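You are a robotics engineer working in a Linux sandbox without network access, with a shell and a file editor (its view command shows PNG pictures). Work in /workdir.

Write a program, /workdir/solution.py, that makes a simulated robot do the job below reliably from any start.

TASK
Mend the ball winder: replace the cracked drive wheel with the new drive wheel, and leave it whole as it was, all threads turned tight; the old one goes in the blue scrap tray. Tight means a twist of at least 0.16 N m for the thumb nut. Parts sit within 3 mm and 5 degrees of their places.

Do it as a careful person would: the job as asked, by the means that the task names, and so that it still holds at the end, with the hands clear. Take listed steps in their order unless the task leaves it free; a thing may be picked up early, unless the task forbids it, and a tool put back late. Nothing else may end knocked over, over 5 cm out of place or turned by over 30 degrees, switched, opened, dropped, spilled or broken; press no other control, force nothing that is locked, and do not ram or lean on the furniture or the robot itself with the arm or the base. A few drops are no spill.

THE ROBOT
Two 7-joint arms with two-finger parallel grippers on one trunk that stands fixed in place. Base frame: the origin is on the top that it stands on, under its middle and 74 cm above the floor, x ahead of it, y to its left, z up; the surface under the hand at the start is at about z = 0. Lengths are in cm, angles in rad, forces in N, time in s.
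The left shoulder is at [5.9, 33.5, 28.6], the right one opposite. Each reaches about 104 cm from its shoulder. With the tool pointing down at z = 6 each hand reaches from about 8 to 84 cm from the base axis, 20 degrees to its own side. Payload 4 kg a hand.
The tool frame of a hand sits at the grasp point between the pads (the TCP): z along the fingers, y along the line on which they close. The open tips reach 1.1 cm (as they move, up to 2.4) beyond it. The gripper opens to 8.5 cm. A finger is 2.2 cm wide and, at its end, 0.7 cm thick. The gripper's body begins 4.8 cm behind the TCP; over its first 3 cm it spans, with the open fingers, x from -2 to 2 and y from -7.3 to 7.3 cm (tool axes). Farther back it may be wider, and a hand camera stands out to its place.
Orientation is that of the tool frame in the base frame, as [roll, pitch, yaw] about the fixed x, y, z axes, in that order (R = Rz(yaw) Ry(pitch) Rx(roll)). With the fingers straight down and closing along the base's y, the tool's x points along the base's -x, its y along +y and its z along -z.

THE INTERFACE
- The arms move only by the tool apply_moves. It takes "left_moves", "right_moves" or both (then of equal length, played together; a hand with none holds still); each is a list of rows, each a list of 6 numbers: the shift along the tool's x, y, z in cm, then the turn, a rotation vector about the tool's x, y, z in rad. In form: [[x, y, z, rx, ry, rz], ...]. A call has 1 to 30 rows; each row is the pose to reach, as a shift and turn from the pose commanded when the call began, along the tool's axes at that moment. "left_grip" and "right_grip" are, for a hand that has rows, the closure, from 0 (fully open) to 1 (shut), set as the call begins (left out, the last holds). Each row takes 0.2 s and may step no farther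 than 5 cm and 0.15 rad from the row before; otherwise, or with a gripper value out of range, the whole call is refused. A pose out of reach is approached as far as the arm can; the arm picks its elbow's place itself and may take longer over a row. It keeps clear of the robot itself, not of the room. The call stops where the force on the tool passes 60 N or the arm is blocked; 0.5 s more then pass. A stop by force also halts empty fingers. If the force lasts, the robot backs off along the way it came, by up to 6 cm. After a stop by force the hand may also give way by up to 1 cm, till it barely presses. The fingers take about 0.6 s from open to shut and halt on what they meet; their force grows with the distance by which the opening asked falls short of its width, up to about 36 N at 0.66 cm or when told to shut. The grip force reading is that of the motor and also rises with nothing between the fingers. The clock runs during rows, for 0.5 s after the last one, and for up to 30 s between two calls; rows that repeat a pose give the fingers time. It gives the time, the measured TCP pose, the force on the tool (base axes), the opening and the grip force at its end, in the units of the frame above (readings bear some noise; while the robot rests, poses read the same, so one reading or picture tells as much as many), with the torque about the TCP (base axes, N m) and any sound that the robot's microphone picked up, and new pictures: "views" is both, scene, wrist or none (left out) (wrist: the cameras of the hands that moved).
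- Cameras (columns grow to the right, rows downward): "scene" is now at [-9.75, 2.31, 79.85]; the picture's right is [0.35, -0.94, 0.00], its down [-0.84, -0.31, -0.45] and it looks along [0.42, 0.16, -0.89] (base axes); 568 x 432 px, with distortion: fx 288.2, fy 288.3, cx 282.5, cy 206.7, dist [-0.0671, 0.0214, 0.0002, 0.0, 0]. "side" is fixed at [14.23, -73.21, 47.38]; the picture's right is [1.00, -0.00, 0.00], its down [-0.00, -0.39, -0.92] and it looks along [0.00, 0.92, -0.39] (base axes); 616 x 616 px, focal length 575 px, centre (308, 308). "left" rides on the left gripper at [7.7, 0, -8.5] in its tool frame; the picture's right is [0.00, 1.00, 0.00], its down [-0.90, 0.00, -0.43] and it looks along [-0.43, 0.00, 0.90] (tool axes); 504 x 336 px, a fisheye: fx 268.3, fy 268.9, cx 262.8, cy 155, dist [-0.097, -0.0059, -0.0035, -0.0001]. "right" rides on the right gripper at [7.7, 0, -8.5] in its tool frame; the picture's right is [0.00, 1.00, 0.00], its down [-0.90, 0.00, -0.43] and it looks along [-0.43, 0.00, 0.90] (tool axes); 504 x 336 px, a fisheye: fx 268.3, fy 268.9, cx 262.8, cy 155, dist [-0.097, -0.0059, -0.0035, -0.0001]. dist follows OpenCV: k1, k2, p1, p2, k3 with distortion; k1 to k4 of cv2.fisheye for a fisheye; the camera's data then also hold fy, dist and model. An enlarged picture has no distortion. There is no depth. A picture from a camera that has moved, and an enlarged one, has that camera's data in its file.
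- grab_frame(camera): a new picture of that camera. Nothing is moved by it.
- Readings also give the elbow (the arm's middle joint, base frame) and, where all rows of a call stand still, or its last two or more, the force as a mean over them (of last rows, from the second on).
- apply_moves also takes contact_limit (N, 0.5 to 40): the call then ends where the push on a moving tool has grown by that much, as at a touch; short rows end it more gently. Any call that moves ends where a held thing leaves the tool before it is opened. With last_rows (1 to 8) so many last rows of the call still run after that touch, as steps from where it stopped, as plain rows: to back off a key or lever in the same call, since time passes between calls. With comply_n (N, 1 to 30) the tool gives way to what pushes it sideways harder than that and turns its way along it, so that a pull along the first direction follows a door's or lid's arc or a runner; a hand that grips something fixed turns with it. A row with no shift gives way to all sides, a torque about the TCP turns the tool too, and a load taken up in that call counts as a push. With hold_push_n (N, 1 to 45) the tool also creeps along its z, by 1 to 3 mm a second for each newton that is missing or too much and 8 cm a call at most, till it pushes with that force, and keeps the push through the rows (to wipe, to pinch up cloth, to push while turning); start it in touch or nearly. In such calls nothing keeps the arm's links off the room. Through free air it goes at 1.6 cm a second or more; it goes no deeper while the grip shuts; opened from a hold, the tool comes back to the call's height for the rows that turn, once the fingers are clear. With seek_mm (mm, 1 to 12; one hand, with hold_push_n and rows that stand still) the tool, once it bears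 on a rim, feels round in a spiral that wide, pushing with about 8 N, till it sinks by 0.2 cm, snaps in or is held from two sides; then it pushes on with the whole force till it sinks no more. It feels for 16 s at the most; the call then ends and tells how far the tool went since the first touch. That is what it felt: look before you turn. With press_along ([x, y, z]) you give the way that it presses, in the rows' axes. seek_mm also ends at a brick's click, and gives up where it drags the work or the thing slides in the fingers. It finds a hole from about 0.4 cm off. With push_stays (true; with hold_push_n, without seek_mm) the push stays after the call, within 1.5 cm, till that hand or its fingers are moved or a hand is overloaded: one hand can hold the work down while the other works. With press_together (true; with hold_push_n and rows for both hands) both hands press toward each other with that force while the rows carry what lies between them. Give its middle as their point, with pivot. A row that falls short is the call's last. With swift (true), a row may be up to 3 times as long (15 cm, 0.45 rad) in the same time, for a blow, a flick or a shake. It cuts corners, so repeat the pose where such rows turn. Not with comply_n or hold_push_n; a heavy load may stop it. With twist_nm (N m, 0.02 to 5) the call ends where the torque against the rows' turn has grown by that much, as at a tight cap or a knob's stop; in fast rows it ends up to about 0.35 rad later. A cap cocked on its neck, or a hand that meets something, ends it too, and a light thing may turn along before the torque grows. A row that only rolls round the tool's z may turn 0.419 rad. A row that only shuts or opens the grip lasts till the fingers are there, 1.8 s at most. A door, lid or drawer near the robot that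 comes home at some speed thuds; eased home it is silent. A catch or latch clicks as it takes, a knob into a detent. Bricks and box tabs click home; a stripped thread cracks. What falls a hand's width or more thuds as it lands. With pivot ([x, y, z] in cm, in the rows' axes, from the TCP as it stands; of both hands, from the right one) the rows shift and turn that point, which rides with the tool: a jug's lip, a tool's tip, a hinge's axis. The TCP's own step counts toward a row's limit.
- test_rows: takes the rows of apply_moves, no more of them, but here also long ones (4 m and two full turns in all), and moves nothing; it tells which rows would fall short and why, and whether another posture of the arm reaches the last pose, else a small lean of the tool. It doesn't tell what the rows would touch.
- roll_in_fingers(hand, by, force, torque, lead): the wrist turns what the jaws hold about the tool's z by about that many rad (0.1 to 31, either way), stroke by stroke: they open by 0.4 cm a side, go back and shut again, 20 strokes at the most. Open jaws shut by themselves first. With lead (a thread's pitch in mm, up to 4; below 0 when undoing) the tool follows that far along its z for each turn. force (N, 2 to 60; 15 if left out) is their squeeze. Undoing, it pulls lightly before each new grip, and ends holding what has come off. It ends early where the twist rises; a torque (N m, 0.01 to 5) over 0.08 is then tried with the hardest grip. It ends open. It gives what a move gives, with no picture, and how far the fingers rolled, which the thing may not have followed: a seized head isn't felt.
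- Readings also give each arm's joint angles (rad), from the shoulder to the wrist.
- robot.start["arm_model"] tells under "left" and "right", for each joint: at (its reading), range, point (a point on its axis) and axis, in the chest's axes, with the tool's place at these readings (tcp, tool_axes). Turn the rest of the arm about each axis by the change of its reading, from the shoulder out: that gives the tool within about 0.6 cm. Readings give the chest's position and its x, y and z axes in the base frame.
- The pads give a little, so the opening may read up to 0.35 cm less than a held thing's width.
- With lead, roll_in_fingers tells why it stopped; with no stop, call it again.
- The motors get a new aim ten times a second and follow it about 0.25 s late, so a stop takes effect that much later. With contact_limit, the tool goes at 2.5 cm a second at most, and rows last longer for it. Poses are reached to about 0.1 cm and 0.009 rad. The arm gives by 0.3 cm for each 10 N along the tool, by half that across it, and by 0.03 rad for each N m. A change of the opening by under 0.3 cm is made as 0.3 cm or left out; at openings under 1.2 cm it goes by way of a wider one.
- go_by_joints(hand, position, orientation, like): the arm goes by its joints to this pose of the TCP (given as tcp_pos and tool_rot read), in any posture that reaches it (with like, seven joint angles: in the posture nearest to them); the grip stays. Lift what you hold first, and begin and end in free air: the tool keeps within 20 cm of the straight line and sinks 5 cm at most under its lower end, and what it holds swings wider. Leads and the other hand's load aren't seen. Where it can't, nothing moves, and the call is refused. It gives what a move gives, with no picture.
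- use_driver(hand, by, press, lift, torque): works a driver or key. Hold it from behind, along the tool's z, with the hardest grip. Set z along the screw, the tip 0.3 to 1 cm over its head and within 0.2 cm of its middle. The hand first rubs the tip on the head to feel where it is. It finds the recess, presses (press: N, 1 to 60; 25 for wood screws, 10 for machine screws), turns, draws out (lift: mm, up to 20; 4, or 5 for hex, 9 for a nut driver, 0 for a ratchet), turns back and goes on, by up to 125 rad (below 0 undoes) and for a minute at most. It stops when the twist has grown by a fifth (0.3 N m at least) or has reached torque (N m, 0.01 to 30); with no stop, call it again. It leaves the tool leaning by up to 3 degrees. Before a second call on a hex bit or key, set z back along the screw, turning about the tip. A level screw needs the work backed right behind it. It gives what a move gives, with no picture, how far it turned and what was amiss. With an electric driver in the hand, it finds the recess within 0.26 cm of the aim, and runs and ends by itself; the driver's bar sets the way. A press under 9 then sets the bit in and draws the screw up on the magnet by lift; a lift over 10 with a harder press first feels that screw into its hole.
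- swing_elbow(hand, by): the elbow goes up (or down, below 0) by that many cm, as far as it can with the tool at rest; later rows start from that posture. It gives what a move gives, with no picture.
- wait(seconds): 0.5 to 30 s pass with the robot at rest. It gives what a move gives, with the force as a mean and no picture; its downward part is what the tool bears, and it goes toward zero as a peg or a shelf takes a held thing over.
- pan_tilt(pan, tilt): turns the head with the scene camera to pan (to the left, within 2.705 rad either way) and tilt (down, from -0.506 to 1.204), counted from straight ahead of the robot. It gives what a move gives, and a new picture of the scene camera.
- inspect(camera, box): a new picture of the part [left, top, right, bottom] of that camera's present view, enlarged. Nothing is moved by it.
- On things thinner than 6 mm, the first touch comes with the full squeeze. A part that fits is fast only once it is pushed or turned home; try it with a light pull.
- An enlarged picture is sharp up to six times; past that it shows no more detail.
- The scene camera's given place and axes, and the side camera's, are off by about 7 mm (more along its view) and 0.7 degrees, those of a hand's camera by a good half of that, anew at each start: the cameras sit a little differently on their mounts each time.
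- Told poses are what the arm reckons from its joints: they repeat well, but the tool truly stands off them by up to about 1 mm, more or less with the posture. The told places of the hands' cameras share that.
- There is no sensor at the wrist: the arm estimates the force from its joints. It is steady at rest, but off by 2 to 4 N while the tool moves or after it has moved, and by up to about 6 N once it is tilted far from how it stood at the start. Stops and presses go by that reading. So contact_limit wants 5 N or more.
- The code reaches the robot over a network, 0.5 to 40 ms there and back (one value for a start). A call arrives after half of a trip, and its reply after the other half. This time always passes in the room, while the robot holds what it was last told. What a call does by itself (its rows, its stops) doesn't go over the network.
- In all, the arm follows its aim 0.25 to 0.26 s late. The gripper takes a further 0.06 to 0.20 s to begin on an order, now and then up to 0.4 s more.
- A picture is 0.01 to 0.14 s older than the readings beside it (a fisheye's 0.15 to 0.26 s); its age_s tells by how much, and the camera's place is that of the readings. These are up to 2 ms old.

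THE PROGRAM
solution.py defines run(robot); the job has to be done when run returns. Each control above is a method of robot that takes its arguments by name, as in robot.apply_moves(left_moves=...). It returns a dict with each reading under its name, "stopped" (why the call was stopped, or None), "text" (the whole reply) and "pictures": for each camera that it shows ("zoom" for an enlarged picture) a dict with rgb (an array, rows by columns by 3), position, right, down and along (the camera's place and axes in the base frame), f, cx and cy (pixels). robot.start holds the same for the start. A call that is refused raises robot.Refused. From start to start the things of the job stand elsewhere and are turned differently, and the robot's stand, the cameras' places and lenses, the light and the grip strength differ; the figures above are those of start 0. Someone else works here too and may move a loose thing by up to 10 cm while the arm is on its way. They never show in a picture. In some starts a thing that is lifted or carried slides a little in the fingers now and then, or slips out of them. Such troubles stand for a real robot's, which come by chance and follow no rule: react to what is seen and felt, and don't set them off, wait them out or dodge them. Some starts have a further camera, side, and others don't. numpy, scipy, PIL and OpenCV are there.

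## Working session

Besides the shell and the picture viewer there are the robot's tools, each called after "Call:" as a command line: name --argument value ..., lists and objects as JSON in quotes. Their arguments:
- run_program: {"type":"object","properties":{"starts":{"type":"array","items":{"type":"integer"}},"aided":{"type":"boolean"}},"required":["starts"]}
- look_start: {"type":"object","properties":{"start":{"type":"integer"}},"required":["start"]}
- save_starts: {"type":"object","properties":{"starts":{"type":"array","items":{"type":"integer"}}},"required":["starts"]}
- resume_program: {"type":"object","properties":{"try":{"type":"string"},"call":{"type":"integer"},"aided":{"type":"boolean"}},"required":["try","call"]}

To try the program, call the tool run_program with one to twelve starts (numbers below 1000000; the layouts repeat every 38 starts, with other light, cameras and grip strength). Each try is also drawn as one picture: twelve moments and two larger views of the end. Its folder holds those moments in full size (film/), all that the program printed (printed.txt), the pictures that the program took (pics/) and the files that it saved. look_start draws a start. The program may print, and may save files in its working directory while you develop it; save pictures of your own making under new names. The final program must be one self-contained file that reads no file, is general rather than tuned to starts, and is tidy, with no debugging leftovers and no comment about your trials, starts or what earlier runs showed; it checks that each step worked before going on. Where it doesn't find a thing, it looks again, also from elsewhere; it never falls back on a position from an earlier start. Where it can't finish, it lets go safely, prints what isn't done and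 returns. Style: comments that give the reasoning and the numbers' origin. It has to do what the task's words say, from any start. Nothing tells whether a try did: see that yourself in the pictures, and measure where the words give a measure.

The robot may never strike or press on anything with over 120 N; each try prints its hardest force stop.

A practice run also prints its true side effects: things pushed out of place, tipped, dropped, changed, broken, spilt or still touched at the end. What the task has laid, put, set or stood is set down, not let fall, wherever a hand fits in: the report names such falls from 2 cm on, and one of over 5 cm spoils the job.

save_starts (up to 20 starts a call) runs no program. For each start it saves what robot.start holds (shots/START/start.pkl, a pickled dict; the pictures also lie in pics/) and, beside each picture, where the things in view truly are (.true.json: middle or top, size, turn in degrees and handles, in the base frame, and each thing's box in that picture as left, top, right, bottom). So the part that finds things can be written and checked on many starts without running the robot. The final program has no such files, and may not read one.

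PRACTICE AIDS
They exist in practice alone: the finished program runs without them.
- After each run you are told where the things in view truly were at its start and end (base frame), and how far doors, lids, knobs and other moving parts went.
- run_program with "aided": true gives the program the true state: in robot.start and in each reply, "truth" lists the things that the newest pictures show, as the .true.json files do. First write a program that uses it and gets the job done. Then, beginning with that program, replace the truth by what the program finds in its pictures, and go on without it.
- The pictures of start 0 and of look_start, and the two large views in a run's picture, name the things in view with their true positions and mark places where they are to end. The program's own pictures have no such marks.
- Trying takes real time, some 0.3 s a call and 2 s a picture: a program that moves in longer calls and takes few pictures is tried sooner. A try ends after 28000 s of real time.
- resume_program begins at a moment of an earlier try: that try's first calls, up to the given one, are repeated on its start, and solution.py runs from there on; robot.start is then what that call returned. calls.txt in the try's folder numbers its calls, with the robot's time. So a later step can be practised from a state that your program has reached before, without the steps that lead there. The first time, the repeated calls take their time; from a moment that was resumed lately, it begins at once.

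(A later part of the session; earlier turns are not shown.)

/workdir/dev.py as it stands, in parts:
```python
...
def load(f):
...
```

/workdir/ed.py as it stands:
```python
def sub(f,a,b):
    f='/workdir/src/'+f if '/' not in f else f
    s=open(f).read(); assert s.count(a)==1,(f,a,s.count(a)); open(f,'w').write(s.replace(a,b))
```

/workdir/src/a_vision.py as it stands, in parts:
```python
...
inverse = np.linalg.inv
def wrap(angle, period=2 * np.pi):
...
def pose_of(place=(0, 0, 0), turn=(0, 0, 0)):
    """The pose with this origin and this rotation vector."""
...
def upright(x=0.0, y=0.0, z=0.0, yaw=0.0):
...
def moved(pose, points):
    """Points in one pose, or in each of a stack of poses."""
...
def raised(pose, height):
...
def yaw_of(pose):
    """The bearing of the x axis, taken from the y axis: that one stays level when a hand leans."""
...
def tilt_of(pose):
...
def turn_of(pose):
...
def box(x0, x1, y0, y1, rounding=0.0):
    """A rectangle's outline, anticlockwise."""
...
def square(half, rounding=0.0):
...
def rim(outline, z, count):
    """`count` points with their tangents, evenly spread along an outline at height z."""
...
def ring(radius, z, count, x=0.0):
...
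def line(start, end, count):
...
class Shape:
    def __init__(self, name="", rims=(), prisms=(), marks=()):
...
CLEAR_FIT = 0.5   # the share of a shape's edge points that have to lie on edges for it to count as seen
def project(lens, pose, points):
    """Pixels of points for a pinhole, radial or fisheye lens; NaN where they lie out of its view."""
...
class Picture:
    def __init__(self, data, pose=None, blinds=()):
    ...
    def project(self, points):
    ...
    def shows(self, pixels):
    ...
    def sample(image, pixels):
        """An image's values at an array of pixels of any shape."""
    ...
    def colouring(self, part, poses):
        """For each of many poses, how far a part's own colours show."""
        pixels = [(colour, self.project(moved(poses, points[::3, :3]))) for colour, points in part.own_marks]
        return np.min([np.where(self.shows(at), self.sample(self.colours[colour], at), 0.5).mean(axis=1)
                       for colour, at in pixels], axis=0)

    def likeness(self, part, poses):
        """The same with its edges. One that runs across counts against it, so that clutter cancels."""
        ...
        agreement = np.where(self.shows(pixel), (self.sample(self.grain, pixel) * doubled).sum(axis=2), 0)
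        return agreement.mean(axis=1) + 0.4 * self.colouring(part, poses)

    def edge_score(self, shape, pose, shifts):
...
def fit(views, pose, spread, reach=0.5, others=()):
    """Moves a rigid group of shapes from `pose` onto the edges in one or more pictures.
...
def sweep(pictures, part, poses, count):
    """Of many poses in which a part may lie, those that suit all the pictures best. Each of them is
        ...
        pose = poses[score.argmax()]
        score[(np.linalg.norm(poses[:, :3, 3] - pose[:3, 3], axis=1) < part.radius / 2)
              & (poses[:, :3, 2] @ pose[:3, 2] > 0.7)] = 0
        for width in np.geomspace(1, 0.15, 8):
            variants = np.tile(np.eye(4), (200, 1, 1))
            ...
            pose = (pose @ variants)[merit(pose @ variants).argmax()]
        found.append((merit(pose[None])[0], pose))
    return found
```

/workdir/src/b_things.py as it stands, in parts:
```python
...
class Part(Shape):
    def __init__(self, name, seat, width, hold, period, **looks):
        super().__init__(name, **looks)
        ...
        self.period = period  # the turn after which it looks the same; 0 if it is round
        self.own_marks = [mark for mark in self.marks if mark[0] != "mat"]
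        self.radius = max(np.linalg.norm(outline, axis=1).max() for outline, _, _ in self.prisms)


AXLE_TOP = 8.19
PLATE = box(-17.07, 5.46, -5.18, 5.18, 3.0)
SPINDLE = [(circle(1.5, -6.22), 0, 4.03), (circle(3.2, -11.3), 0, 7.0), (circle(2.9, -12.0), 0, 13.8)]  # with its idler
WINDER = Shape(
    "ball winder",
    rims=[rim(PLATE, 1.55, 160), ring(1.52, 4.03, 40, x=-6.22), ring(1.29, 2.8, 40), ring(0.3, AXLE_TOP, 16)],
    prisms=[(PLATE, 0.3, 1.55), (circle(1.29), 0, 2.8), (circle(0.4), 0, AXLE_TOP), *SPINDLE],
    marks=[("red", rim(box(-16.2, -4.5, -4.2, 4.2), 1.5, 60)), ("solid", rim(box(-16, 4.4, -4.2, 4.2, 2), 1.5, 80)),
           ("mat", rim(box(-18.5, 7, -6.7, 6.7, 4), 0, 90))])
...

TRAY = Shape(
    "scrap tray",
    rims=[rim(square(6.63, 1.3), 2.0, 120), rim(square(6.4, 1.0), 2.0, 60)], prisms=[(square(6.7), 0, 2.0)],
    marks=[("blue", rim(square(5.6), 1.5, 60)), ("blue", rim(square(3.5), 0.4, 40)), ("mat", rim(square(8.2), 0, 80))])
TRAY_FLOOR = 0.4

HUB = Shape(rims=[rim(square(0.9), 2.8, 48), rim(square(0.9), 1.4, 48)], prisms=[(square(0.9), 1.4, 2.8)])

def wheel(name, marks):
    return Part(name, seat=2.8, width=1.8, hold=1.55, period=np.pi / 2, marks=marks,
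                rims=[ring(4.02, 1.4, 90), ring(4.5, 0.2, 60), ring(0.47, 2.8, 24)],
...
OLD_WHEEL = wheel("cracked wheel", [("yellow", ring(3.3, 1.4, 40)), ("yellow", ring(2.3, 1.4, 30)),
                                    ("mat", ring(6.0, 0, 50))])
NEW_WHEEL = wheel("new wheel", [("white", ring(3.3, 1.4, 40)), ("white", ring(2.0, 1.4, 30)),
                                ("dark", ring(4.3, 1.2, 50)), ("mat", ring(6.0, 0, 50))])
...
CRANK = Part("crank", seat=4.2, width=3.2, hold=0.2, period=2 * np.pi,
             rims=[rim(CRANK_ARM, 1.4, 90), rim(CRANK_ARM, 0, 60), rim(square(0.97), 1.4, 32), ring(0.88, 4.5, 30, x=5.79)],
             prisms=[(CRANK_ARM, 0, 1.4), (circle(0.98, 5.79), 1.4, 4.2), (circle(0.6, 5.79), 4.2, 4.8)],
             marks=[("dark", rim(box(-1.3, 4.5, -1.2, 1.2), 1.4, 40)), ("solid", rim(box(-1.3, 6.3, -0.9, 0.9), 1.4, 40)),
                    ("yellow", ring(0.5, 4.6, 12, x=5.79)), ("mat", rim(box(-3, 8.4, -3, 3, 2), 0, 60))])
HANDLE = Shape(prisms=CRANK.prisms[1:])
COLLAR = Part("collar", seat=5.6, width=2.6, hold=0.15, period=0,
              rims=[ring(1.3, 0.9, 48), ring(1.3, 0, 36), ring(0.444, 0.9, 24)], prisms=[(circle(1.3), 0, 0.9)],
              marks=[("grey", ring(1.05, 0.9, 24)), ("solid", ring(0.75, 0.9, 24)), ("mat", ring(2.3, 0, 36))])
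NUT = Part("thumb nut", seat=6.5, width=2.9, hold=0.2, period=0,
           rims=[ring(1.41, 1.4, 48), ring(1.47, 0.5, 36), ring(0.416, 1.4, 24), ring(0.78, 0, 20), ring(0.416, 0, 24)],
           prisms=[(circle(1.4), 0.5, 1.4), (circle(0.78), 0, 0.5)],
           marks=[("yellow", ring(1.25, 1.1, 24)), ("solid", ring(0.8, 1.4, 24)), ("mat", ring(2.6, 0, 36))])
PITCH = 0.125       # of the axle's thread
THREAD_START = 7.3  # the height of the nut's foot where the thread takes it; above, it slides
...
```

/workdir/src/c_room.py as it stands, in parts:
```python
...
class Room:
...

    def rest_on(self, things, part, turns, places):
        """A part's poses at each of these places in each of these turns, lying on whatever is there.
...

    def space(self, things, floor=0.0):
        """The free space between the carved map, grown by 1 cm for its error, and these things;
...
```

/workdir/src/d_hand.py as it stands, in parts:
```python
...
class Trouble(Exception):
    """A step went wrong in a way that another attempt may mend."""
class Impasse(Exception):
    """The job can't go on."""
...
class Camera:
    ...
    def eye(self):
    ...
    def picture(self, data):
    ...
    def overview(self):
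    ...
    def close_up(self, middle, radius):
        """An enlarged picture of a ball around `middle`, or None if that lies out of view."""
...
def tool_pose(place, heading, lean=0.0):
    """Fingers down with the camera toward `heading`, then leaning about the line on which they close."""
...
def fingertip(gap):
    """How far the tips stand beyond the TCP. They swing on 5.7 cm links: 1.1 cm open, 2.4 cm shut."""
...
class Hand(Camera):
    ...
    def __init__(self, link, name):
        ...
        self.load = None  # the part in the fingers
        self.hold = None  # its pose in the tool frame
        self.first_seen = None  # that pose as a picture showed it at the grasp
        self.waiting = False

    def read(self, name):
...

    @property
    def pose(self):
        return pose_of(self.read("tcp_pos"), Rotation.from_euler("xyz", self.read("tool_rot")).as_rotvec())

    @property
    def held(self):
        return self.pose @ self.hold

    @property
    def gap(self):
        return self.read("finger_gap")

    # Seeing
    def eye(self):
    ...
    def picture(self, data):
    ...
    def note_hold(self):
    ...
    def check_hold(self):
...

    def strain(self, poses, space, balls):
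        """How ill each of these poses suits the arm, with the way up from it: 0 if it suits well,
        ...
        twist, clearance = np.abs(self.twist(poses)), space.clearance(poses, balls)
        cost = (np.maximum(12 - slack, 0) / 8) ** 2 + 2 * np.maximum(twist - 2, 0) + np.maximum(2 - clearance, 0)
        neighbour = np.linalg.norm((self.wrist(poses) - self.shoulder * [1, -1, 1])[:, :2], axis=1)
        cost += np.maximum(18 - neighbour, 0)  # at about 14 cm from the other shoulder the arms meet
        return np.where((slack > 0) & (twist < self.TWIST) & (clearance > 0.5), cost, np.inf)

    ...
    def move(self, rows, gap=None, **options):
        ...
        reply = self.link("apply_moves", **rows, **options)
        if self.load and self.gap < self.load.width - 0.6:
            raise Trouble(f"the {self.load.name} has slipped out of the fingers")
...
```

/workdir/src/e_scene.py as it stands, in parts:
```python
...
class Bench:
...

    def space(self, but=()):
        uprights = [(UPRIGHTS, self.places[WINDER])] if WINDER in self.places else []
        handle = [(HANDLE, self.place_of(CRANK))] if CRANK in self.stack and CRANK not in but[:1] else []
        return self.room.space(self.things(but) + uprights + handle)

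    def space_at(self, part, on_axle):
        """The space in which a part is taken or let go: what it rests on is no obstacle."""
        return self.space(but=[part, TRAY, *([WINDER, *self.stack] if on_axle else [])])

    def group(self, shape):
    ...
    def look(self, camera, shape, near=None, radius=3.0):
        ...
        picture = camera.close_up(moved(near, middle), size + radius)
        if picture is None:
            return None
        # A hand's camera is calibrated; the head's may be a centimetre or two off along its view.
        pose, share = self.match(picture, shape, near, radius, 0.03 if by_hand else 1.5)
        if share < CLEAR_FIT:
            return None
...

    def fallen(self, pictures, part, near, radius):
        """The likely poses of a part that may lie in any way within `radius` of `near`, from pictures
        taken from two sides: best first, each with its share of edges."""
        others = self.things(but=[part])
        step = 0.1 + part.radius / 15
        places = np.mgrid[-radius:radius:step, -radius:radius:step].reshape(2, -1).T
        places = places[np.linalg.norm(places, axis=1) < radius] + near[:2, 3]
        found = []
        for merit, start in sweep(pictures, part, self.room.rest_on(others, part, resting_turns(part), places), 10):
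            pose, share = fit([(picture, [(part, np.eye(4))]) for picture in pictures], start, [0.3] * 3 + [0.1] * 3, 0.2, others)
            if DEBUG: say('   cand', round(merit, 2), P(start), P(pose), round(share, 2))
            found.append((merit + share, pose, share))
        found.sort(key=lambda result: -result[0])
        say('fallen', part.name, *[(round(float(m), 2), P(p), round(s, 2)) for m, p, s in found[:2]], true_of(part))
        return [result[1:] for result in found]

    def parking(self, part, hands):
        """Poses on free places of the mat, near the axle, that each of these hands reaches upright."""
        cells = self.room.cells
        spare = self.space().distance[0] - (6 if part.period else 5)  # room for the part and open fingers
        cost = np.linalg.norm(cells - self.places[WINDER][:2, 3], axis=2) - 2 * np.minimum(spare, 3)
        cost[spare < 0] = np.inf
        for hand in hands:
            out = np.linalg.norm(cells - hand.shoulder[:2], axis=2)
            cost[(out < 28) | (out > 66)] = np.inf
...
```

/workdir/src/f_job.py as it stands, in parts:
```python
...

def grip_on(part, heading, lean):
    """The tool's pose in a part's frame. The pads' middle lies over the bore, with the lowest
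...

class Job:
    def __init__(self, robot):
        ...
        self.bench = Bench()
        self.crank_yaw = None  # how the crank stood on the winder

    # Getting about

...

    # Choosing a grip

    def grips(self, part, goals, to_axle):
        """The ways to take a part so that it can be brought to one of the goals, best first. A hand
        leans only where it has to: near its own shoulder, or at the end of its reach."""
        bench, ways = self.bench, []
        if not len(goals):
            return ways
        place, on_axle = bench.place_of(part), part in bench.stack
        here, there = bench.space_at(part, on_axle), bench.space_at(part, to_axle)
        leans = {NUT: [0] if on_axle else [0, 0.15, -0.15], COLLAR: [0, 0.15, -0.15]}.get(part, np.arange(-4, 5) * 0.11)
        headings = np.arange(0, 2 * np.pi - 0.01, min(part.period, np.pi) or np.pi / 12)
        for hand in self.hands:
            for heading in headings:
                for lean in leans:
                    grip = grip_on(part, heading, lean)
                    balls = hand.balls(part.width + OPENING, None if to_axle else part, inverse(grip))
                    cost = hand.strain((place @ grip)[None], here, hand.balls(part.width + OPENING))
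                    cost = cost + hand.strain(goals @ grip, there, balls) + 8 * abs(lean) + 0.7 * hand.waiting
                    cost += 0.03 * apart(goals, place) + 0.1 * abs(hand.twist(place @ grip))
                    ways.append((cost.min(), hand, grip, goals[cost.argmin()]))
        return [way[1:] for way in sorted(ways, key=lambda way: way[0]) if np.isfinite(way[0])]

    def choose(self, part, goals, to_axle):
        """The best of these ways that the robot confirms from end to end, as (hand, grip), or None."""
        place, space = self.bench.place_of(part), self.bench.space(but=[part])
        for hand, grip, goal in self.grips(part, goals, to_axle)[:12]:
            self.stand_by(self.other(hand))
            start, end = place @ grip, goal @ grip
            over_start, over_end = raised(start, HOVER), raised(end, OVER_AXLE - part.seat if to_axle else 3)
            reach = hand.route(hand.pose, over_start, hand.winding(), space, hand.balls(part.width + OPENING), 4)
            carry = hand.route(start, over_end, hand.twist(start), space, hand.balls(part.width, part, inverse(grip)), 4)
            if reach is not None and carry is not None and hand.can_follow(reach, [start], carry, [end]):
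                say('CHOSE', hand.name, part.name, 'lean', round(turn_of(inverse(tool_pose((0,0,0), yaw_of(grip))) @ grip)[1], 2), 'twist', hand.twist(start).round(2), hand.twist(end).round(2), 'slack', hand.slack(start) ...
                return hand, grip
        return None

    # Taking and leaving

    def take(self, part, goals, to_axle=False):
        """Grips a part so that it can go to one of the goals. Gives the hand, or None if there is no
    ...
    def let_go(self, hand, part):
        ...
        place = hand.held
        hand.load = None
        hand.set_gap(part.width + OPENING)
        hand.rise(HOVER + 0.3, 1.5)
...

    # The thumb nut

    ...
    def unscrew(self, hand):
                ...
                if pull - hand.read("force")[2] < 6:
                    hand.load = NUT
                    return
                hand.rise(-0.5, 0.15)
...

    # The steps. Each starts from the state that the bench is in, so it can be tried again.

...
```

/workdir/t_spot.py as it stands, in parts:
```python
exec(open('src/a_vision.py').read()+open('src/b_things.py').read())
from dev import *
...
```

View /workdir/v/d.png

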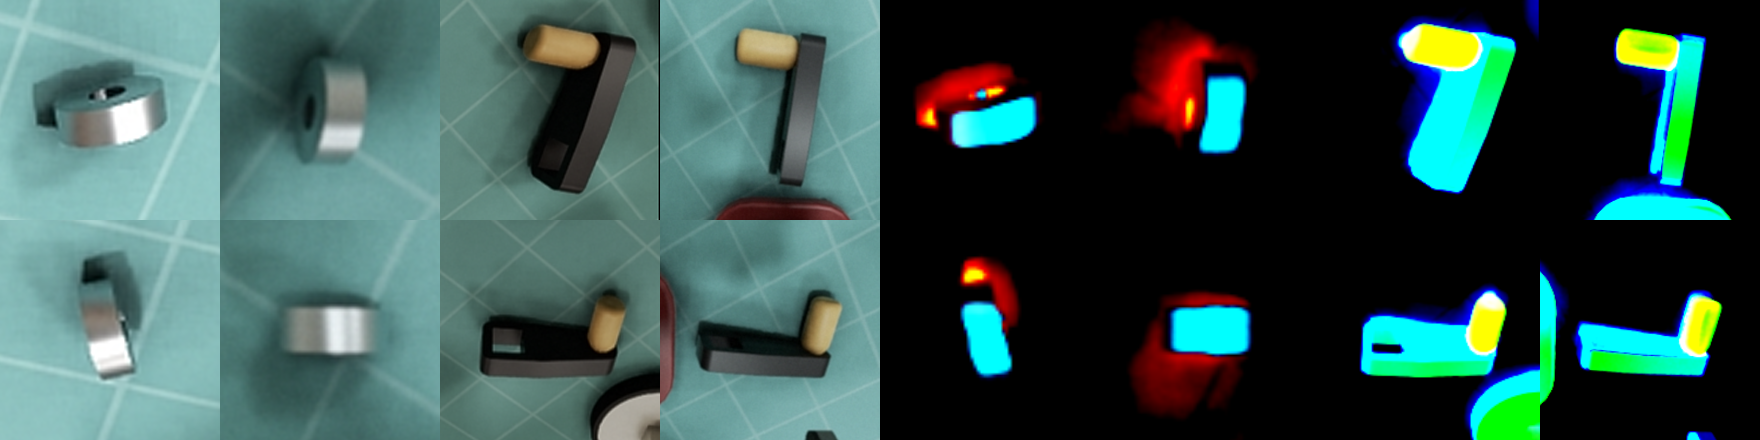

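```bash
cd /workdir; python3 - <<'E'
from ed import sub
# --- things
sub('b_things.py','''        self.own_marks = [mark for mark in self.marks if mark[0] != "mat"]
''','''        self.core = core      # marks inside it, which show their colour from any side
''')
sub('b_things.py','''def __init__(self, name, seat, width, hold, period, **looks):''','''def __init__(self, name, seat, width, hold, period, core, **looks):''')
sub('b_things.py','''        self.radius = max(np.linalg.norm(outline, axis=1).max() for outline, _, _ in self.prisms)
''','''        self.radius = max(np.linalg.norm(outline, axis=1).max() for outline, _, _ in self.prisms)

    def lowest(self, pose):
        return moved(pose, np.vstack(self.corners))[:, 2].min()
''')
sub('b_things.py','''period=np.pi / 2, marks=marks,''','''period=np.pi / 2, marks=marks, core=marks[:-1],''')
sub('b_things.py','''                    ("yellow", ring(0.5, 4.6, 12, x=5.79)), ("mat", rim(box(-3, 8.4, -3, 3, 2), 0, 60))])''','''                    ("yellow", ring(0.5, 4.6, 12, x=5.79)), ("mat", rim(box(-3, 8.4, -3, 3, 2), 0, 60))],
             core=[("dark", rim(box(-1.2, 5, -0.9, 0.9), 0.7, 36)), ("solid", rim(box(-1.2, 6.2, -0.9, 0.9), 0.7, 36)),
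                   ("yellow", line((5.79, 0, 2.2), (5.79, 0, 4.6), 15))])''')
sub('b_things.py','''("mat", ring(2.3, 0, 36))])''','''("mat", ring(2.3, 0, 36))],
              core=[("grey", ring(0.9, 0.5, 36))])''')
sub('b_things.py','''("mat", ring(2.6, 0, 36))])''','''("mat", ring(2.6, 0, 36))],
           core=[("yellow", ring(1.0, 0.95, 36))])''')
sub('b_things.py','''prisms=[(square(6.7), 0, 2.0)],''','''
    prisms=[(square(6.7), 0, TRAY_FLOOR), (box(6.4, 6.7, -6, 6), 0, 2.0), (box(-6.7, -6.4, -6, 6), 0, 2.0),
            (box(-6, 6, 6.4, 6.7), 0, 2.0), (box(-6, 6, -6.7, -6.4), 0, 2.0)],''')
sub('b_things.py','''TRAY_FLOOR = 0.4

''','''
''')
sub('b_things.py','''TRAY = Shape(''','''TRAY_FLOOR = 0.4
TRAY = Shape(''')
s=open('src/b_things.py').read().replace(', \n    prisms',',\n    prisms'); open('src/b_things.py','w').write(s)
for f in ('a_vision.py','c_room.py'):
    s=open('src/'+f).read().replace('own_marks','core'); open('src/'+f,'w').write(s)
sub('a_vision.py','''        return np.min([np.where(self.shows(at), self.sample(self.colours[colour], at), 0.5).mean(axis=1)
                       for colour, at in pixels], axis=0)''','''        return np.prod([np.where(self.shows(at), self.sample(self.colours[colour], at), 0.5).mean(axis=1)
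                        for colour, at in pixels], axis=0) ** (1 / len(pixels))''')
sub('a_vision.py','> 0.45]','> 0.4]')
sub('a_vision.py','found.append((merit(pose[None])[0], pose))','found.append(pose)')
# --- room
s=open('src/c_room.py').read()
a=s.index('    def rest_on'); b=s.index('    def space(')
s=s[:a]+'''    def under(self, tops, points):
        cell = np.clip((points[..., :2] - self.CORNER) / self.CELL + 0.5, 0, np.array(self.SIZE) - 1).astype(int)
        return tops[cell[..., 0], cell[..., 1]]

    def rest_on(self, tops, part, turn, places):
        """A part's poses in one turn at each of these places, lying on whatever is there. What bears
        less than a fifth of it, such as the axle, is no support."""
        body = moved(turn, np.vstack([points[::3, :3] for _, points in part.core]))
        ground = np.percentile(self.under(tops, places[:, None] + body[:, :2]), 80, axis=1)
        poses = np.tile(turn, (len(places), 1, 1))
        poses[:, :3, 3] = np.c_[places, ground - part.lowest(turn)]
        return poses

    def settle(self, tops, part, pose):
        """On level ground a part lies flat on one of its faces. Gives that pose, or None where this
        one is far from it or the ground is uneven."""
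        ground = self.under(tops, moved(pose, np.vstack(part.corners)))
        extra = wrap(tilt_of(pose), np.pi / 2)
        if np.ptp(ground) > 0.1 or abs(extra) * part.radius > 0.6:
            return None
        axis = np.cross(pose[:3, 2], (0, 0, 1))
        middle = pose_of(moved(pose, (0, 0, 0.7)))
        pose = middle @ pose_of(turn=extra * axis / (np.linalg.norm(axis) + 1e-9)) @ inverse(middle) @ pose
        return raised(pose, ground[0] - part.lowest(pose))

'''+s[b:]
open('src/c_room.py','w').write(s)
s=open('src/e_scene.py').read()
a=s.index('    def fallen'); b=s.index('    def parking(')
s=s[:a]+'''    def fallen(self, pictures, part, near, radius):
        """The likely poses of a part that may lie in any way within `radius` of `near`, from pictures
        taken from two sides: best first, each with its share of edges."""
        others = self.things(but=[part])
        tops, step = self.room.tops(others), 0.1 + part.radius / 15
        places = np.mgrid[-radius:radius:step, -radius:radius:step].reshape(2, -1).T
        places = places[np.linalg.norm(places, axis=1) < radius] + near[:2, 3]
        poses = np.vstack([self.room.rest_on(tops, part, turn, places) for turn in resting_turns(part)])
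        found = []
        for start in sweep(pictures, part, poses, 10):
            flat = self.room.settle(tops, part, start)
            spread = [0.3, 0.3, 0.3, 0.1, 0.1, 0.1] if flat is None else [0.3, 0.3, 0.05, 0, 0, 0.1]
            start = start if flat is None else flat
            level = pose_of(start[:3, 3])
            seen, share = fit([(picture, [(part, inverse(level) @ start)]) for picture in pictures], level, spread, 0.2, others)
            pose = seen @ inverse(level) @ start
            merit = share + np.mean([picture.likeness(part, pose[None]) for picture in pictures])
            if DEBUG: say('   cand', round(merit, 2), P(start), P(pose), round(share, 2))
            found.append((merit, pose, share))
        found.sort(key=lambda result: -result[0])
        say('fallen', part.name, *[(round(float(m), 2), P(p), round(s, 2)) for m, p, s in found[:2]], true_of(part))
        return [result[1:] for result in found]

'''+s[b:]
open('src/e_scene.py','w').write(s)
E
OMP_NUM_THREADS=1 python3 t_fall.py 019 | cut -c1-200 | sed 's/fallen //; s/ tilt//g' | grep "BAD\|nut\|48.3"
```

```text
38.0 thumb nut (1.75, '(18.6 0.9 1.4 | -29 180)', 0.68) (1.46, '(18.6 0.9 -0.0 | 5 0)', 0.39)   1.6
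39.0 thumb nut (1.46, '(27.4 -6.3 0.0 | 2 0)', 0.53) (1.16, '(19.5 -3.2 5.6 | -105 79)', 0.37)  true [27.4, -6.3, 0.7] 0 err 0.04 0  1.7
39.1 thumb nut (1.49, '(33.7 6.3 1.4 | -9 180)', 0.57) (1.21, '(17.0 -4.1 5.2 | 50 112)', 0.41)  true [33.8, 6.4, 0.7] 180 err 0.17 0  1.6
41.0 thumb nut (1.74, '(17.9 0.4 0.0 | 8 0)', 0.68) (1.36, '(17.9 0.4 1.4 | 5 180)', 0.35)  true [17.8, 0.4, 0.7] 0 err 0.08 0  1.6
41.1 thumb nut (1.18, '(26.0 8.2 5.2 | 15 82)', 0.42) (1.08, '(23.7 6.4 5.4 | 56 75)', 0.3)  true [20.6, 12.3, 0.7] 180 err 8.65 98 BAD 1.2
42.0 thumb nut (1.45, '(28.5 -9.5 1.4 | -1 180)', 0.51) (1.31, '(28.5 -9.5 -0.0 | 25 0)', 0.37)  true [28.4, -9.5, 0.7] 180 err 0.07 0  1.6
46.0 thumb nut (1.49, '(25.8 -8.7 1.4 | 1 176)', 0.47) (1.47, '(25.8 -8.7 -0.0 | -11 2)', 0.44)  true [25.8, -8.6, 0.7] 180 err 0.09 4  1.8
47.0 thumb nut (1.8, '(12.6 14.8 1.4 | -1 180)', 0.8) (1.64, '(12.6 14.8 -0.0 | 5 0)', 0.57)  true [12.5, 14.8, 0.7] 180 err 0.10 0  1.5
48.0 thumb nut (1.35, '(33.9 -20.0 5.8 | -45 110)', 0.53) (1.3, '(33.0 -19.1 5.8 | -38 110)', 0.47)  true [25.3, -4.6, 1.4] 90 err 18.32 20 BAD 1.5
48.1 collar (1.07, '(25.5 -16.7 3.3 | -6 25)', 0.29) (0.96, '(14.6 -14.2 2.2 | -24 88)', 0.0)  true [20.5, -28.8, 1.2] 90 err 13.26 65 BAD 1.5
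48.3 cracked wheel (1.13, '(3.3 -18.2 1.3 | -7 8)', 0.35) (1.11, '(2.8 -18.2 1.3 | -1 14)', 0.35)   0.4
49.0 thumb nut (1.59, '(23.1 -7.1 4.2 | -8 10)', 0.65) (1.33, '(23.3 -7.2 5.7 | 4 164)', 0.48)  true [23.3, -7.1, 4.9] 0 err 0.15 10 BAD 1.4
50.0 thumb nut (1.42, '(42.1 -42.6 0.0 | 9 0)', 0.49) (1.23, '(49.5 -57.0 1.4 | -70 90)', 0.37)  true [41.9, -42.5, 0.7] 0 err 0.17 0  1.2
50.1 thumb nut (1.58, '(37.3 -41.2 -0.0 | -9 0)', 0.48) (1.47, '(37.3 -41.1 1.4 | 19 180)', 0.39)  true [37.2, -41.0, 0.7] 180 err 0.18 180 BAD 1.1
53.0 thumb nut (1.67, '(29.5 -13.1 1.4 | -2 180)', 0.55) (1.56, '(29.5 -13.2 -0.0 | 14 0)', 0.42)  true [29.5, -13.1, 0.7] 180 err 0.06 0  1.3
53.1 collar (1.47, '(20.4 -5.1 5.1 | -101 81)', 0.5) (1.44, '(20.3 -5.2 4.3 | -101 83)', 0.39)  true [23.3, -10.5, 1.2] 90 err 7.54 9 BAD 1.5
54.0 thumb nut (1.42, '(15.9 29.0 1.4 | -10 180)', 0.45) (1.39, '(29.2 23.5 5.3 | -138 105)', 0.46)   1.5
55.0 thumb nut (1.37, '(19.9 21.2 -0.0 | -0 0)', 0.43) (1.15, '(19.9 21.3 1.4 | 32 180)', 0.29)  true [19.9, 21.2, 0.7] 0 err 0.06 0  1.9
```

```bash
cd /workdir; python3 - <<'E'
from ed import sub
sub('a_vision.py','> 0.4]','> 0.2]')
sub('a_vision.py','''        score[(np.linalg.norm(poses[:, :3, 3] - pose[:3, 3], axis=1) < part.radius / 2)
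              & (poses[:, :3, 2] @ pose[:3, 2] > 0.7)] = 0
''','''        close = np.linalg.norm(poses[:, :3, 3] - pose[:3, 3], axis=1) < max(part.radius / 2, 2)
        score[close] -= np.where(poses[close, :3, 2] @ pose[:3, 2] > 0.7, 1, 0.08)  # other turns stay in the running
''')
sub('a_vision.py','''        return agreement.mean(axis=1) + 0.4 * self.colouring(part, poses)
''','''        around = self.project(moved(poses, [(0, 0, 0.7)]) + ring(part.radius + 1.3, 0, 12)[:, :3])
        apart = 1 - self.sample(self.colours[part.core[0][0]], around).mean(axis=1)  # its colour ends with it
        return agreement.mean(axis=1) + 0.4 * self.colouring(part, poses) + 0.4 * apart
''')
sub('e_scene.py','poses, 10):','poses, 16):')
E
OMP_NUM_THREADS=1 python3 t_fall.py 019 | cut -c1-200 | sed 's/fallen //; s/ tilt//g' | grep "BAD\|MISS\|48.3\| 90 err"
```

```text
39.0 thumb nut (1.87, '(13.3 -1.4 5.5 | -114 64)', 0.5) (1.86, '(27.4 -6.3 0.0 | 2 0)', 0.53)  true [27.4, -6.3, 0.7] 0 err 16.34 64 BAD 2.7
48.0 thumb nut (1.6, '(33.8 -19.8 5.6 | -46 111)', 0.4) (1.59, '(32.2 -20.5 6.1 | 138 66)', 0.4)  true [25.3, -4.6, 1.4] 90 err 18.07 21 BAD 2.0
48.1 collar (1.37, '(26.0 -17.1 3.8 | 5 13)', 0.3) (1.35, '(20.0 -28.4 1.3 | 28 90)', 0.42)  true [20.5, -28.8, 1.2] 90 err 13.30 77 BAD 2.1
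48.2 crank (1.78, '(28.8 -4.5 1.7 | -67 90)', 0.57) (1.55, '(29.5 -11.3 3.0 | -43 84)', 0.58)  true [32.1, -6.0, 1.5] 90 err 0.02 0  3.4
48.3 cracked wheel (1.48, '(3.3 -18.2 1.3 | -7 8)', 0.35) (1.43, '(3.9 -18.4 0.4 | -8 10)', 0.4)   0.8
50.1 thumb nut (1.98, '(37.3 -41.2 -0.0 | -9 0)', 0.48) (1.87, '(37.3 -41.1 1.4 | 19 180)', 0.39)  true [37.2, -41.0, 0.7] 180 err 0.18 180 BAD 1.9
50.4 crank (1.46, '(22.2 -39.0 1.9 | -56 90)', 0.32) (1.42, '(41.7 -28.7 2.4 | 123 91)', 0.38)  true [25.5, -39.7, 1.5] 90 err 0.21 0  3.1
53.1 collar (1.81, '(20.3 -5.4 4.7 | -103 83)', 0.4) (1.81, '(20.1 -5.9 4.5 | -109 81)', 0.36)  true [23.3, -10.5, 1.2] 90 err 7.11 7 BAD 1.8
53.2 crank (1.69, '(10.1 -10.9 1.7 | -128 95)', 0.6) (1.37, '(23.2 -2.2 3.9 | -121 78)', 0.32)  true [10.6, -14.5, 1.5] 90 err 0.38 5  3.3
```

```bash
cd /workdir; python3 - <<'E'
from ed import sub
sub('e_scene.py','''            merit = share + np.mean([picture.likeness(part, pose[None]) for picture in pictures])
''','''            body = moved(pose, np.vstack([points[:, :3] for _, points in part.core]))
            merit = share + np.mean([picture.likeness(part, pose[None]) for picture in pictures])
            merit -= np.mean(self.room.under(tops, body) > body[:, 2])  # it can't lie inside another thing
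            merit -= 0.25 * (flat is None and 0.8 < tilt_of(pose) < 2.3)  # and seldom on edge on uneven ground
''')
sub('e_scene.py','''    def space(self, but=()):''','''    def space(self, but=(), floor=0.0):''')
sub('e_scene.py','''self.things(but) + uprights + handle)''','''self.things(but) + uprights + handle, floor)''')
sub('e_scene.py','''    def space_at(self, part, on_axle):
        """The space in which a part is taken or let go: what it rests on is no obstacle."""
        return self.space(but=[part, TRAY, *([WINDER, *self.stack] if on_axle else [])])
''','''    def over_axle(self, pose):
        return apart(pose, self.places[WINDER]) < 1.2

    def space_at(self, part, pose):
        """The space in which a part is taken or let go at a pose: what it rests on is no obstacle."""
        return self.space([part, *([WINDER, *self.stack] if self.over_axle(pose) else [])], part.lowest(pose) + 0.3)
''')
s=open('src/f_job.py').read()
# ---------------------------------------------------------------- grips
a=s.index('def grip_on'); b=s.index('class Job:')
s=s[:a]+'''class Grip:
    """A way to take a part: the tool's pose in the part's frame, the width between the pads, the
    poses to which the part may go in it, and how much this way is disliked."""

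    def __init__(self, pose, width, goals, cost):
        self.pose, self.width, self.goals, self.cost = pose, width, goals, cost


def upright_grips(part, goals, leans=None):
    """The pads' middle lies over the bore, with the lowest corner of their 2.2 cm wide tips at the
    part's holding height. A hand leans only where it has to: near its own shoulder, or at the end of
    its reach; and little on the flat nut and collar."""
    for lean in leans or ([0, 0.15, -0.15] if part.radius < 2 else np.arange(-4, 5) * 0.11):
        for heading in np.arange(0, 2 * np.pi - 0.01, min(part.period, np.pi) or np.pi / 12):
            pad = tool_pose((0, 0, part.hold + 0.65 * np.cos(lean) + 1.1 * abs(np.sin(lean))), heading, lean)
            yield Grip(pad @ pose_of((0, 0, 0.65 - fingertip(part.width))), part.width, goals, 8 * abs(lean))


def righting_grips(part, place, parking):
    """Grips that turn a part which lies on its side or head toward upright: the hand takes it
    leaning one way and leaves it leaning the other. The hand's camera allows 0.77 rad either way.
    That stands a nut from its head on its rim; and a part left past its balance topples upright.
    The last way only moves the part, to where there is room for the others."""
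    pivot, width = {NUT: ((0, 0, 0.85), NUT.width), COLLAR: ((0, 0, 0.45), COLLAR.width), CRANK: ((5.79, 0, 3.1), 1.96)}[part]
    pivot, on_head = moved(place, pivot), tilt_of(place) > 2.4
    height = pivot[2] - part.lowest(place) - 0.15  # for the pads' lowest corner
    for bearing in np.arange(24) * np.pi / 12 if on_head else [np.arctan2(place[1, 2], place[0, 2])]:
        frame = upright(*pivot, bearing)
        for lean, turn, cost in [(0.73, 1.5, 0), (0, 0, 9)] if on_head else [(0.55, 1.2, 0), (0.3, 1.0, 1), (0, 0.77, 3)]:
            depth = np.clip((height - 1.1 * np.sin(lean)) / np.cos(lean), 0.2, 0.5)
            shift = np.clip(1.1 - (height - depth * np.cos(lean)) / np.sin(lean), 0, 0.9) if lean else 0
            left = pose_of(turn=(0, -turn, 0)) @ inverse(frame) @ place
            corners = moved(pose_of(turn=(0, lean - turn, 0)), [(side - shift, 0, -depth) for side in (1.1, -1.1)])
            goals = parking @ raised(left, -min(part.lowest(left), corners[:, 2].min() - 0.2))
            for heading in (0, np.pi):
                tool = frame @ pose_of(turn=(0, lean, 0)) @ tool_pose((-shift, 0, fingertip(width) - depth), heading)
                yield Grip(inverse(place) @ tool, width, goals, cost)


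'''+s[b:]
a=s.index('    # Choosing a grip'); b=s.index('    # The thumb nut')
s=s[:a]+'''    # Choosing a grip

    def ranked(self, part, place, grips, least_gap):
        """Each grip with each hand that can do it and its best goal, best first."""
        grips, ways = [grip for grip in grips if len(grip.goals)], []
        if not grips:
            return ways
        here, there = self.bench.space_at(part, place), self.bench.space_at(part, grips[0].goals[0])
        for grip in grips:
            for hand in self.hands:
                start, opening = place @ grip.pose, grip.width + OPENING
                cost = hand.strain(start[None], here, hand.balls(opening), least_gap)
                cost = cost + hand.strain(grip.goals @ grip.pose, there, hand.balls(opening, part, inverse(grip.pose)))
                cost += grip.cost + 0.7 * hand.waiting + 0.03 * apart(grip.goals, place) + 0.1 * abs(hand.twist(start))
                ways.append((cost.min(), hand, grip, grip.goals[cost.argmin()]))
        return [way[1:] for way in sorted(ways, key=lambda way: way[0]) if np.isfinite(way[0])]

    def choose(self, part, place, grips, least_gap=0.5):
        """The best way that the robot confirms from end to end, as (hand, grip, goal), or None."""
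        space = self.bench.space(but=[part])
        for hand, grip, goal in self.ranked(part, place, grips, least_gap)[:24]:
            self.stand_by(self.other(hand))
            start, end = place @ grip.pose, goal @ grip.pose
            over_end = raised(end, OVER_AXLE - goal[2, 3] if self.bench.over_axle(goal) else 3)
            reach = hand.route(hand.pose, raised(start, HOVER), hand.winding(), space, hand.balls(grip.width + OPENING), 4)
            carry = hand.route(start, over_end, hand.twist(start), space, hand.balls(grip.width, part, inverse(grip.pose)), 4)
            if reach is not None and carry is not None and hand.can_follow(reach, [start], carry, [end]):
                say('CHOSE', hand.name, part.name, 'lean', round(np.pi - tilt_of(start), 2), round(np.pi - tilt_of(end), 2), 'twist', hand.twist(start).round(2), hand.twist(end).round(2), 'slack', hand.slack(start).round(1), hand.slack(end).round(1), P(goal))
                return hand, grip, goal
        return None

    # Taking and leaving

    def take(self, part, goals, leans=None):
        """Grips an upright part so that it can go to one of the goals. Gives the hand, or None if
        there is no such grip."""
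        bench = self.bench
        for _ in range(5):
            expected = bench.place_of(part)
            way = self.choose(part, expected, upright_grips(part, goals, leans))
            if way is None:
                return None
            hand, grip, _ = way
            self.travel(hand, raised(expected @ grip.pose, HOVER), part.width + OPENING)
            if not self.locate(hand, WINDER if part in bench.stack else part):
                continue
            place = bench.place_of(part)
            turned = wrap(yaw_of(place) - yaw_of(expected), part.period) if part.period else 0
            place = upright(*place[:3, 3], yaw_of(expected) + turned)
            if abs(turned) < 0.1 and apart(place, expected) < 1:
                self.grasp(hand, part, place, grip)
                return hand
        raise Trouble(f"the {part.name} doesn't stay where I see it")

    def grasp(self, hand, part, place, grip):
        goal = place @ grip.pose
        hand.go(raised(goal, HOVER - 1))
        if not hand.rise(goal[2, 3] - hand.pose[2, 3], 0.5, contact_limit=TOUCH):
            raise Trouble(f"the fingers have touched something over the {part.name}")
        hand.go(goal)
        hand.set_gap(0)
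        say('gap', hand.gap)
        if abs(hand.gap - grip.width) > 0.4:
            raise Trouble(f"the fingers have missed the {part.name}")
        # The pads draw the part to the middle between them, and square it.
        miss = inverse(hand.pose) @ goal
        hand.carry(part, pose_of(miss[:3, 3] * [1, 0, 1], turn_of(miss) * [0, 1, 0]) @ inverse(grip.pose), grip.width)

    def lift(self, hand):
        """Draws the gripped part straight up, off the axle if it sits there."""
        start = hand.pose
        height = max(OVER_AXLE - hand.held[2, 3], 1.5) if self.bench.over_axle(hand.held) else 1.5
        if not hand.rise(height, 0.5, contact_limit=15):
            part = hand.load
            hand.go(start)
            self.let_go(hand)
            raise Trouble(f"the {part.name} doesn't come free")
        self.bench.remove(hand.load)

    def aim(self, hand, goals):
        """Of these poses for the part in the fingers, the one that suits the arm best."""
        if len(goals):
            poses = goals @ inverse(hand.hold)
            balls = hand.balls(hand.gap + OPENING, hand.load, hand.hold)
            cost = hand.strain(poses, self.bench.space_at(hand.load, goals[0]), balls)
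            cost += 0.03 * apart(goals, hand.held) + 0.1 * np.abs(hand.twist(poses) - hand.winding())
            if np.isfinite(cost).any():
                return goals[cost.argmin()]
        raise Trouble(f"the {hand.name} hand can't bring the {hand.load.name} there")

    def bring(self, hand, goals, height, onto=None):
        """Carries the part in the fingers till its foot is `height` over one of the goals, and
        gives that goal. With `onto`, the goals are poses on that thing, which is checked from there."""
        for _ in range(4):
            base = self.bench.places[onto] if onto else np.eye(4)
            goal = self.aim(hand, base @ goals)
            self.travel(hand, raised(goal, height) @ inverse(hand.hold))
            hand.check_hold()
            if onto is None:
                return goal
            if self.locate(hand, onto):
                seen = self.bench.places[onto]
                if onto is TRAY:  # its four sides look alike
                    seen = upright(*seen[:3, 3], yaw_of(base))
                return seen @ inverse(base) @ goal
        raise Trouble(f"the {onto.name} doesn't stay where I see it")

    def let_go(self, hand):
        """Opens the fingers and draws them straight up. Gives the pose in which the part was left."""
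        self.last_held = hand.held
        hand.carry(None)
        hand.set_gap(hand.gap + OPENING)
        hand.rise(HOVER + 0.3, 1.5)
        hand.rest()
        return self.last_held

    def lower(self, hand, goal, height):
        """Lowers the part in the fingers from `height` over a goal, till it bears on what is there."""
        hand.go(raised(goal, height) @ inverse(hand.hold))
        hand.rise(goal[2, 3] - 0.15 - hand.held[2, 3], 0.2, contact_limit=TOUCH)
        say('down', P(hand.held), hand.read('force'))

    def set_down(self, hand, goals, onto=None):
        part = hand.load
        goal = self.bring(hand, goals, 5 if onto else 3, onto)
        self.lower(hand, goal, 2.4 if onto else 1.5)
        if hand.held[2, 3] > goal[2, 3] + 0.5:
            raise Trouble(f"something lies under the {part.name}")
        left = self.let_go(hand)
        if not self.bench.look(hand, part, upright(*left[:2, 3], goal[2, 3], yaw_of(left)), 1.5):
            raise Trouble(f"the {part.name} doesn't lie where I left it")

    def fetch(self, part, goals, onto):
        """Lifts a part with a hand that can bring it to one of the goals. Where neither can do
        both, one hand first sets it down where both reach it."""
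        for _ in range(3):
            between = None
            hand = self.take(part, self.bench.places[onto] @ goals)
            if hand is None:
                between = self.bench.parking(part, self.hands)
                hand = self.take(part, between)
            if hand is None:
                break
            hand.note_hold()
            self.lift(hand)
            if between is None:
                return hand
            self.set_down(hand, between)
        raise Impasse(f"I can't reach the {part.name}")

'''+s[b:]
a=s.index('    # The steps. Each')
s=s[:a]+'''    # Parts that have fallen

    def views_of(self, place, radius, lowest):
        """Pictures of what lies within `radius` of a place, from two sides, with the tool at least
        `lowest` over the mat."""
        shifts = [(0, 0), (5, 0), (-5, 0), (0, 5), (0, -5), (12, 0), (-12, 0)]
        poses = np.array([tool_pose((*(place[:2, 3] + shift), lowest + up), heading, lean) for shift in shifts
                          for up in (0, 4, 8) for lean in (0, 0.3, -0.3) for heading in np.arange(12) * np.pi / 6])
        cost = 0.4 * apart(poses, place) + 0.25 * poses[:, 2, 3] + 30 * (1 + poses[:, 2, 2])
        space = self.bench.space()
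        hand, cost = min(((hand, cost + hand.strain(poses, space, hand.balls(8.5)) + hand.waiting
                           + 0.1 * np.abs(hand.twist(poses) - hand.winding())) for hand in self.hands),
                         key=lambda option: np.sort(option[1])[:20].sum())
        self.stand_by(self.other(hand))
        pictures = []
        for _ in range(8):
            best = cost.argmin()
            if len(pictures) == 2 or not np.isfinite(cost[best]):
                break
            try:
                self.travel(hand, poses[best], 8.5)
            except Trouble:
                cost[best] = np.inf
                continue
            pictures += filter(None, [hand.close_up(np.r_[place[:2, 3], max(place[2, 3], 1.5)], radius)])
            cost[np.linalg.norm(moved(poses, [hand.mount[:3, 3]])[:, 0] - hand.eye()[:3, 3], axis=1) < 11] = np.inf
        return pictures

    def guesses(self, part, near):
        """Places at which a lost part seems to lie: first around where it was last, then anywhere.
        One that has landed on the axle's tip stands 13 cm high, so the fingers stay above that."""
        for x, y in ((0, 0), (8, 14), (8, -14), (-14, 0)):
            middle = upright(*(near[:2, 3] + (x, y)))
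            pictures = self.views_of(middle, 16, 16)
            yield from [pose for pose, _ in self.bench.fallen(pictures, part, middle, 16)[:5]] if pictures else []
        for camera in self.viewpoints():
            found = self.bench.candidates(camera.overview(), part, np.eye(4), 75, 3)
            yield from [pose for score, pose in found if score > 0.55]

    def examine(self, part, near):
        """The pose of a lost part, from close-ups of each likely place."""
        tried = []
        for guess in self.guesses(part, near):
            if len(tried) < 16 and all(apart(guess, other) > 1.5 for other in tried):
                tried.append(guess)
                top = moved(guess, np.vstack(part.corners))[:, 2].max()
                pictures = self.views_of(guess @ upright(x=2.5 * (part is CRANK)), min(part.radius, 5) + 2.5, top + 6)
                for pose, share in self.bench.fallen(pictures, part, guess, 1 + part.radius / 2)[:1] if pictures else []:
                    if share > CLEAR_FIT:
                        return pose
        raise Impasse(f"I can't find the {part.name}")

    def find(self, part, near):
        """Finds a part that has fallen or been moved, and handles it till it stands upright on the mat."""
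        bench = self.bench
        bench.remove(part)
        for _ in range(6):
            place = self.last_held = self.examine(part, near)
            if tilt_of(place) < 0.06 and place[2, 3] < TRAY_FLOOR + 0.2:
                bench.places[part] = upright(*place[:2, 3], TRAY_FLOOR * (place[2, 3] > 0.2), yaw_of(place))
                return
            bench.places[part] = place
            parking = np.vstack([bench.parking(part, [hand]) for hand in self.hands])
            bench.remove(part)
            if tilt_of(place) < 0.8:
                grips = upright_grips(part, parking)
            elif part is NUT or (part in (COLLAR, CRANK) and tilt_of(place) < 2.4):
                grips = righting_grips(part, place, parking)
            else:
                raise Impasse(f"the {part.name} has fallen so that I can't grip it")
            way = self.choose(part, place, grips, least_gap=-0.5)  # beside other things; the way down is guarded
            if way is None:
                raise Impasse(f"the {part.name} has fallen where I can't reach it")
            hand, grip, goal = way
            self.travel(hand, raised(place @ grip.pose, HOVER), grip.width + OPENING)
            self.grasp(hand, part, place, grip)
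            self.lift(hand)
            self.travel(hand, raised(goal, 3) @ inverse(hand.hold))
            self.lower(hand, goal, 1.5)
            near = self.let_go(hand)
        raise Impasse(f"the {part.name} doesn't stay upright")

    def free_hands(self):
        """Sets down what a hand still holds, and takes the fingers up clear of everything."""
        for hand in self.hands:
            if hand.load:
                self.bench.remove(hand.load)
                self.last_held = hand.held
                if hand.holds:
                    self.lift(hand)
                    lying = inverse(upright(*hand.held[:2, 3], hand.load.lowest(hand.held))) @ hand.held
                    goal = self.aim(hand, self.bench.parking(hand.load, [hand]) @ lying)
                    self.travel(hand, raised(goal, 3) @ inverse(hand.hold))
                    self.lower(hand, goal, 2.5)
                    self.let_go(hand)
                hand.carry(None)
            if not hand.waiting:
                hand.set_gap(max(hand.gap, 4.5))
                hand.rise(max(16 - hand.pose[2, 3], 0))

    # The steps. Each starts from the state that the bench is in, so it can be tried again.

    def take_off(self, part):
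        if part not in self.bench.stack:
            return
        hand = self.take(part, np.vstack([self.bench.parking(part, [hand]) for hand in self.hands]), [0] * (part is NUT))
        if hand is None:
            raise Impasse(f"I can't reach the {part.name}")
        if self.crank_yaw is None:
            self.crank_yaw = yaw_of(self.bench.stack[CRANK])
        if part is NUT:
            self.unscrew(hand)
        hand.note_hold()
        self.lift(hand)
        self.set_down(hand, self.bench.parking(part, [hand]))

    def scrap(self, part):
        goals = turns_of(upright(z=TRAY_FLOOR), 0)
        self.set_down(self.fetch(part, goals, TRAY), goals, TRAY)

    def put_on(self, part):
        bench = self.bench
        seat, yaw = THREAD_START if part is NUT else part.seat, self.crank_yaw
        if part is CRANK:  # its square hole has to meet the hub
            yaw += wrap(yaw_of(bench.stack[NEW_WHEEL]) - yaw, np.pi / 2)
        goals = turns_of(upright(z=seat, yaw=yaw), part.period)
        hand = self.fetch(part, goals, WINDER)
        goal = self.bring(hand, goals, OVER_AXLE - seat, WINDER)
        hand.go(raised(goal, AXLE_TOP + 0.5 - seat) @ inverse(hand.hold))
        say('goal', P(goal))
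        self.slide_on(hand, seat)
        left = self.let_go(hand)
        bench.stack[part] = upright(z=seat, yaw=yaw_of(left) - yaw_of(bench.places[WINDER]))
        picture = self.locate(hand, WINDER)
        if picture is None or bench.seated(picture, part) is None:
            bench.remove(part)
            raise Trouble(f"the {part.name} doesn't sit on the axle")

    def turn_back(self, part):
        """Turns the crank to where it stood, if handling the other parts has turned it."""
        bench = self.bench
        if abs(wrap(yaw_of(bench.stack[part]) - self.crank_yaw)) > 0.06:
            goal = upright(z=part.seat, yaw=self.crank_yaw)
            hand = self.take(part, bench.places[WINDER] @ goal[None])
            if hand:
                hand.go(bench.places[WINDER] @ goal @ inverse(hand.hold))
                self.let_go(hand)
                self.locate(hand, WINDER)

    def tighten(self, part):
        if part not in self.bench.stack:
            self.put_on(part)
        hand = self.take(part, turns_of(self.bench.place_of(part), 0), [0])
        if hand is None:
            raise Impasse("I can't reach the thumb nut")
        self.screw_down(hand)
        self.let_go(hand)
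        self.bench.stack[part] = upright(z=part.seat)
        if self.locate(hand, WINDER) is None or self.bench.stack[part][2, 3] > part.seat + 0.25:
            raise Trouble("the thumb nut has stuck short of its seat")

    def mend(self):
        self.survey()
        for step, part in [(self.take_off, NUT), (self.take_off, COLLAR), (self.take_off, CRANK), (self.scrap, OLD_WHEEL),
                           (self.put_on, NEW_WHEEL), (self.put_on, CRANK), (self.put_on, COLLAR), (self.put_on, NUT),
                           (self.turn_back, CRANK), (self.tighten, NUT)]:
            say('=====', step.__name__, part.name)
            for attempt in range(6):
                try:
                    if attempt:
                        self.free_hands()
                    if part not in (*self.bench.places, *self.bench.stack):
                        self.find(part, self.last_held)
                    step(part)
                    break
                except Trouble as trouble:
                    print(f"Trouble: {trouble}")
                    say(f"TROUBLE: {trouble}")
            else:
                raise Impasse("too many troubles")
        for hand in self.hands:
            self.stand_by(hand)
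'''
open('src/f_job.py','w').write(s)
sub('f_job.py','''        self.crank_yaw = None  # how the crank stood on the winder
''','''        self.crank_yaw = None  # how the crank stood on the winder
        self.last_held = None  # where a part was last let go or lost
''')
sub('f_job.py','''        if picture is None:
            self.search(shape)
            return None
''','''        if picture is None:
            self.last_held = before
            self.find(shape, before) if isinstance(shape, Part) else self.search(shape)
            return None
''')
sub('f_job.py','''        if picture is None:
            picture = self.bench.look(hand, shape, radius=11)''','''        if picture is None and not isinstance(shape, Part):
            picture = self.bench.look(hand, shape, radius=11)''')
sub('f_job.py','''        hand.load = None
        hand.set_gap(NUT.width + 1.1)''','''        hand.carry(None)
        hand.set_gap(NUT.width + 1.1)''')
sub('f_job.py','''                    hand.load = NUT
''','''                    hand.carry(NUT, hand.hold, NUT.width)
''')
sub('d_hand.py','''    @property
    def gap(self):
        return self.read("finger_gap")
''','''    @property
    def gap(self):
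        return self.read("finger_gap")

    @property
    def holds(self):
        return self.gap > self.width - 0.6

    def carry(self, load, hold=None, width=0.0):
        """Notes what the fingers hold. The hold of what they let go stays known."""
        self.load, self.width, self.hold = load, width, self.hold if hold is None else hold
''')
sub('d_hand.py','''        self.hold = None  # its pose in the tool frame
''','''        self.hold = None  # its pose in the tool frame
        self.width = 0.0  # its width between the pads
''')
sub('d_hand.py','''        if self.load and self.gap < self.load.width - 0.6:''','''        if not self.holds:''')
sub('d_hand.py','''    def strain(self, poses, space, balls):''','''    def strain(self, poses, space, balls, least_gap=0.5):''')
sub('d_hand.py','''(clearance > 0.5), cost''','''(clearance > least_gap), cost''')
sub('d_hand.py','''        cost = (np.maximum(12 - slack, 0) / 8) ** 2 + 2 * np.maximum(twist - 2, 0) + np.maximum(2 - clearance, 0)
''','''        cost = (np.maximum(12 - slack, 0) / 8) ** 2 + 2 * np.maximum(twist - 2, 0)
        cost += np.maximum(2 - clearance, 0) + 6 * np.maximum(0.5 - clearance, 0)
''')
E
grep -n "to_axle\|grip_on" src/*.py
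```

```text
(no output)
```

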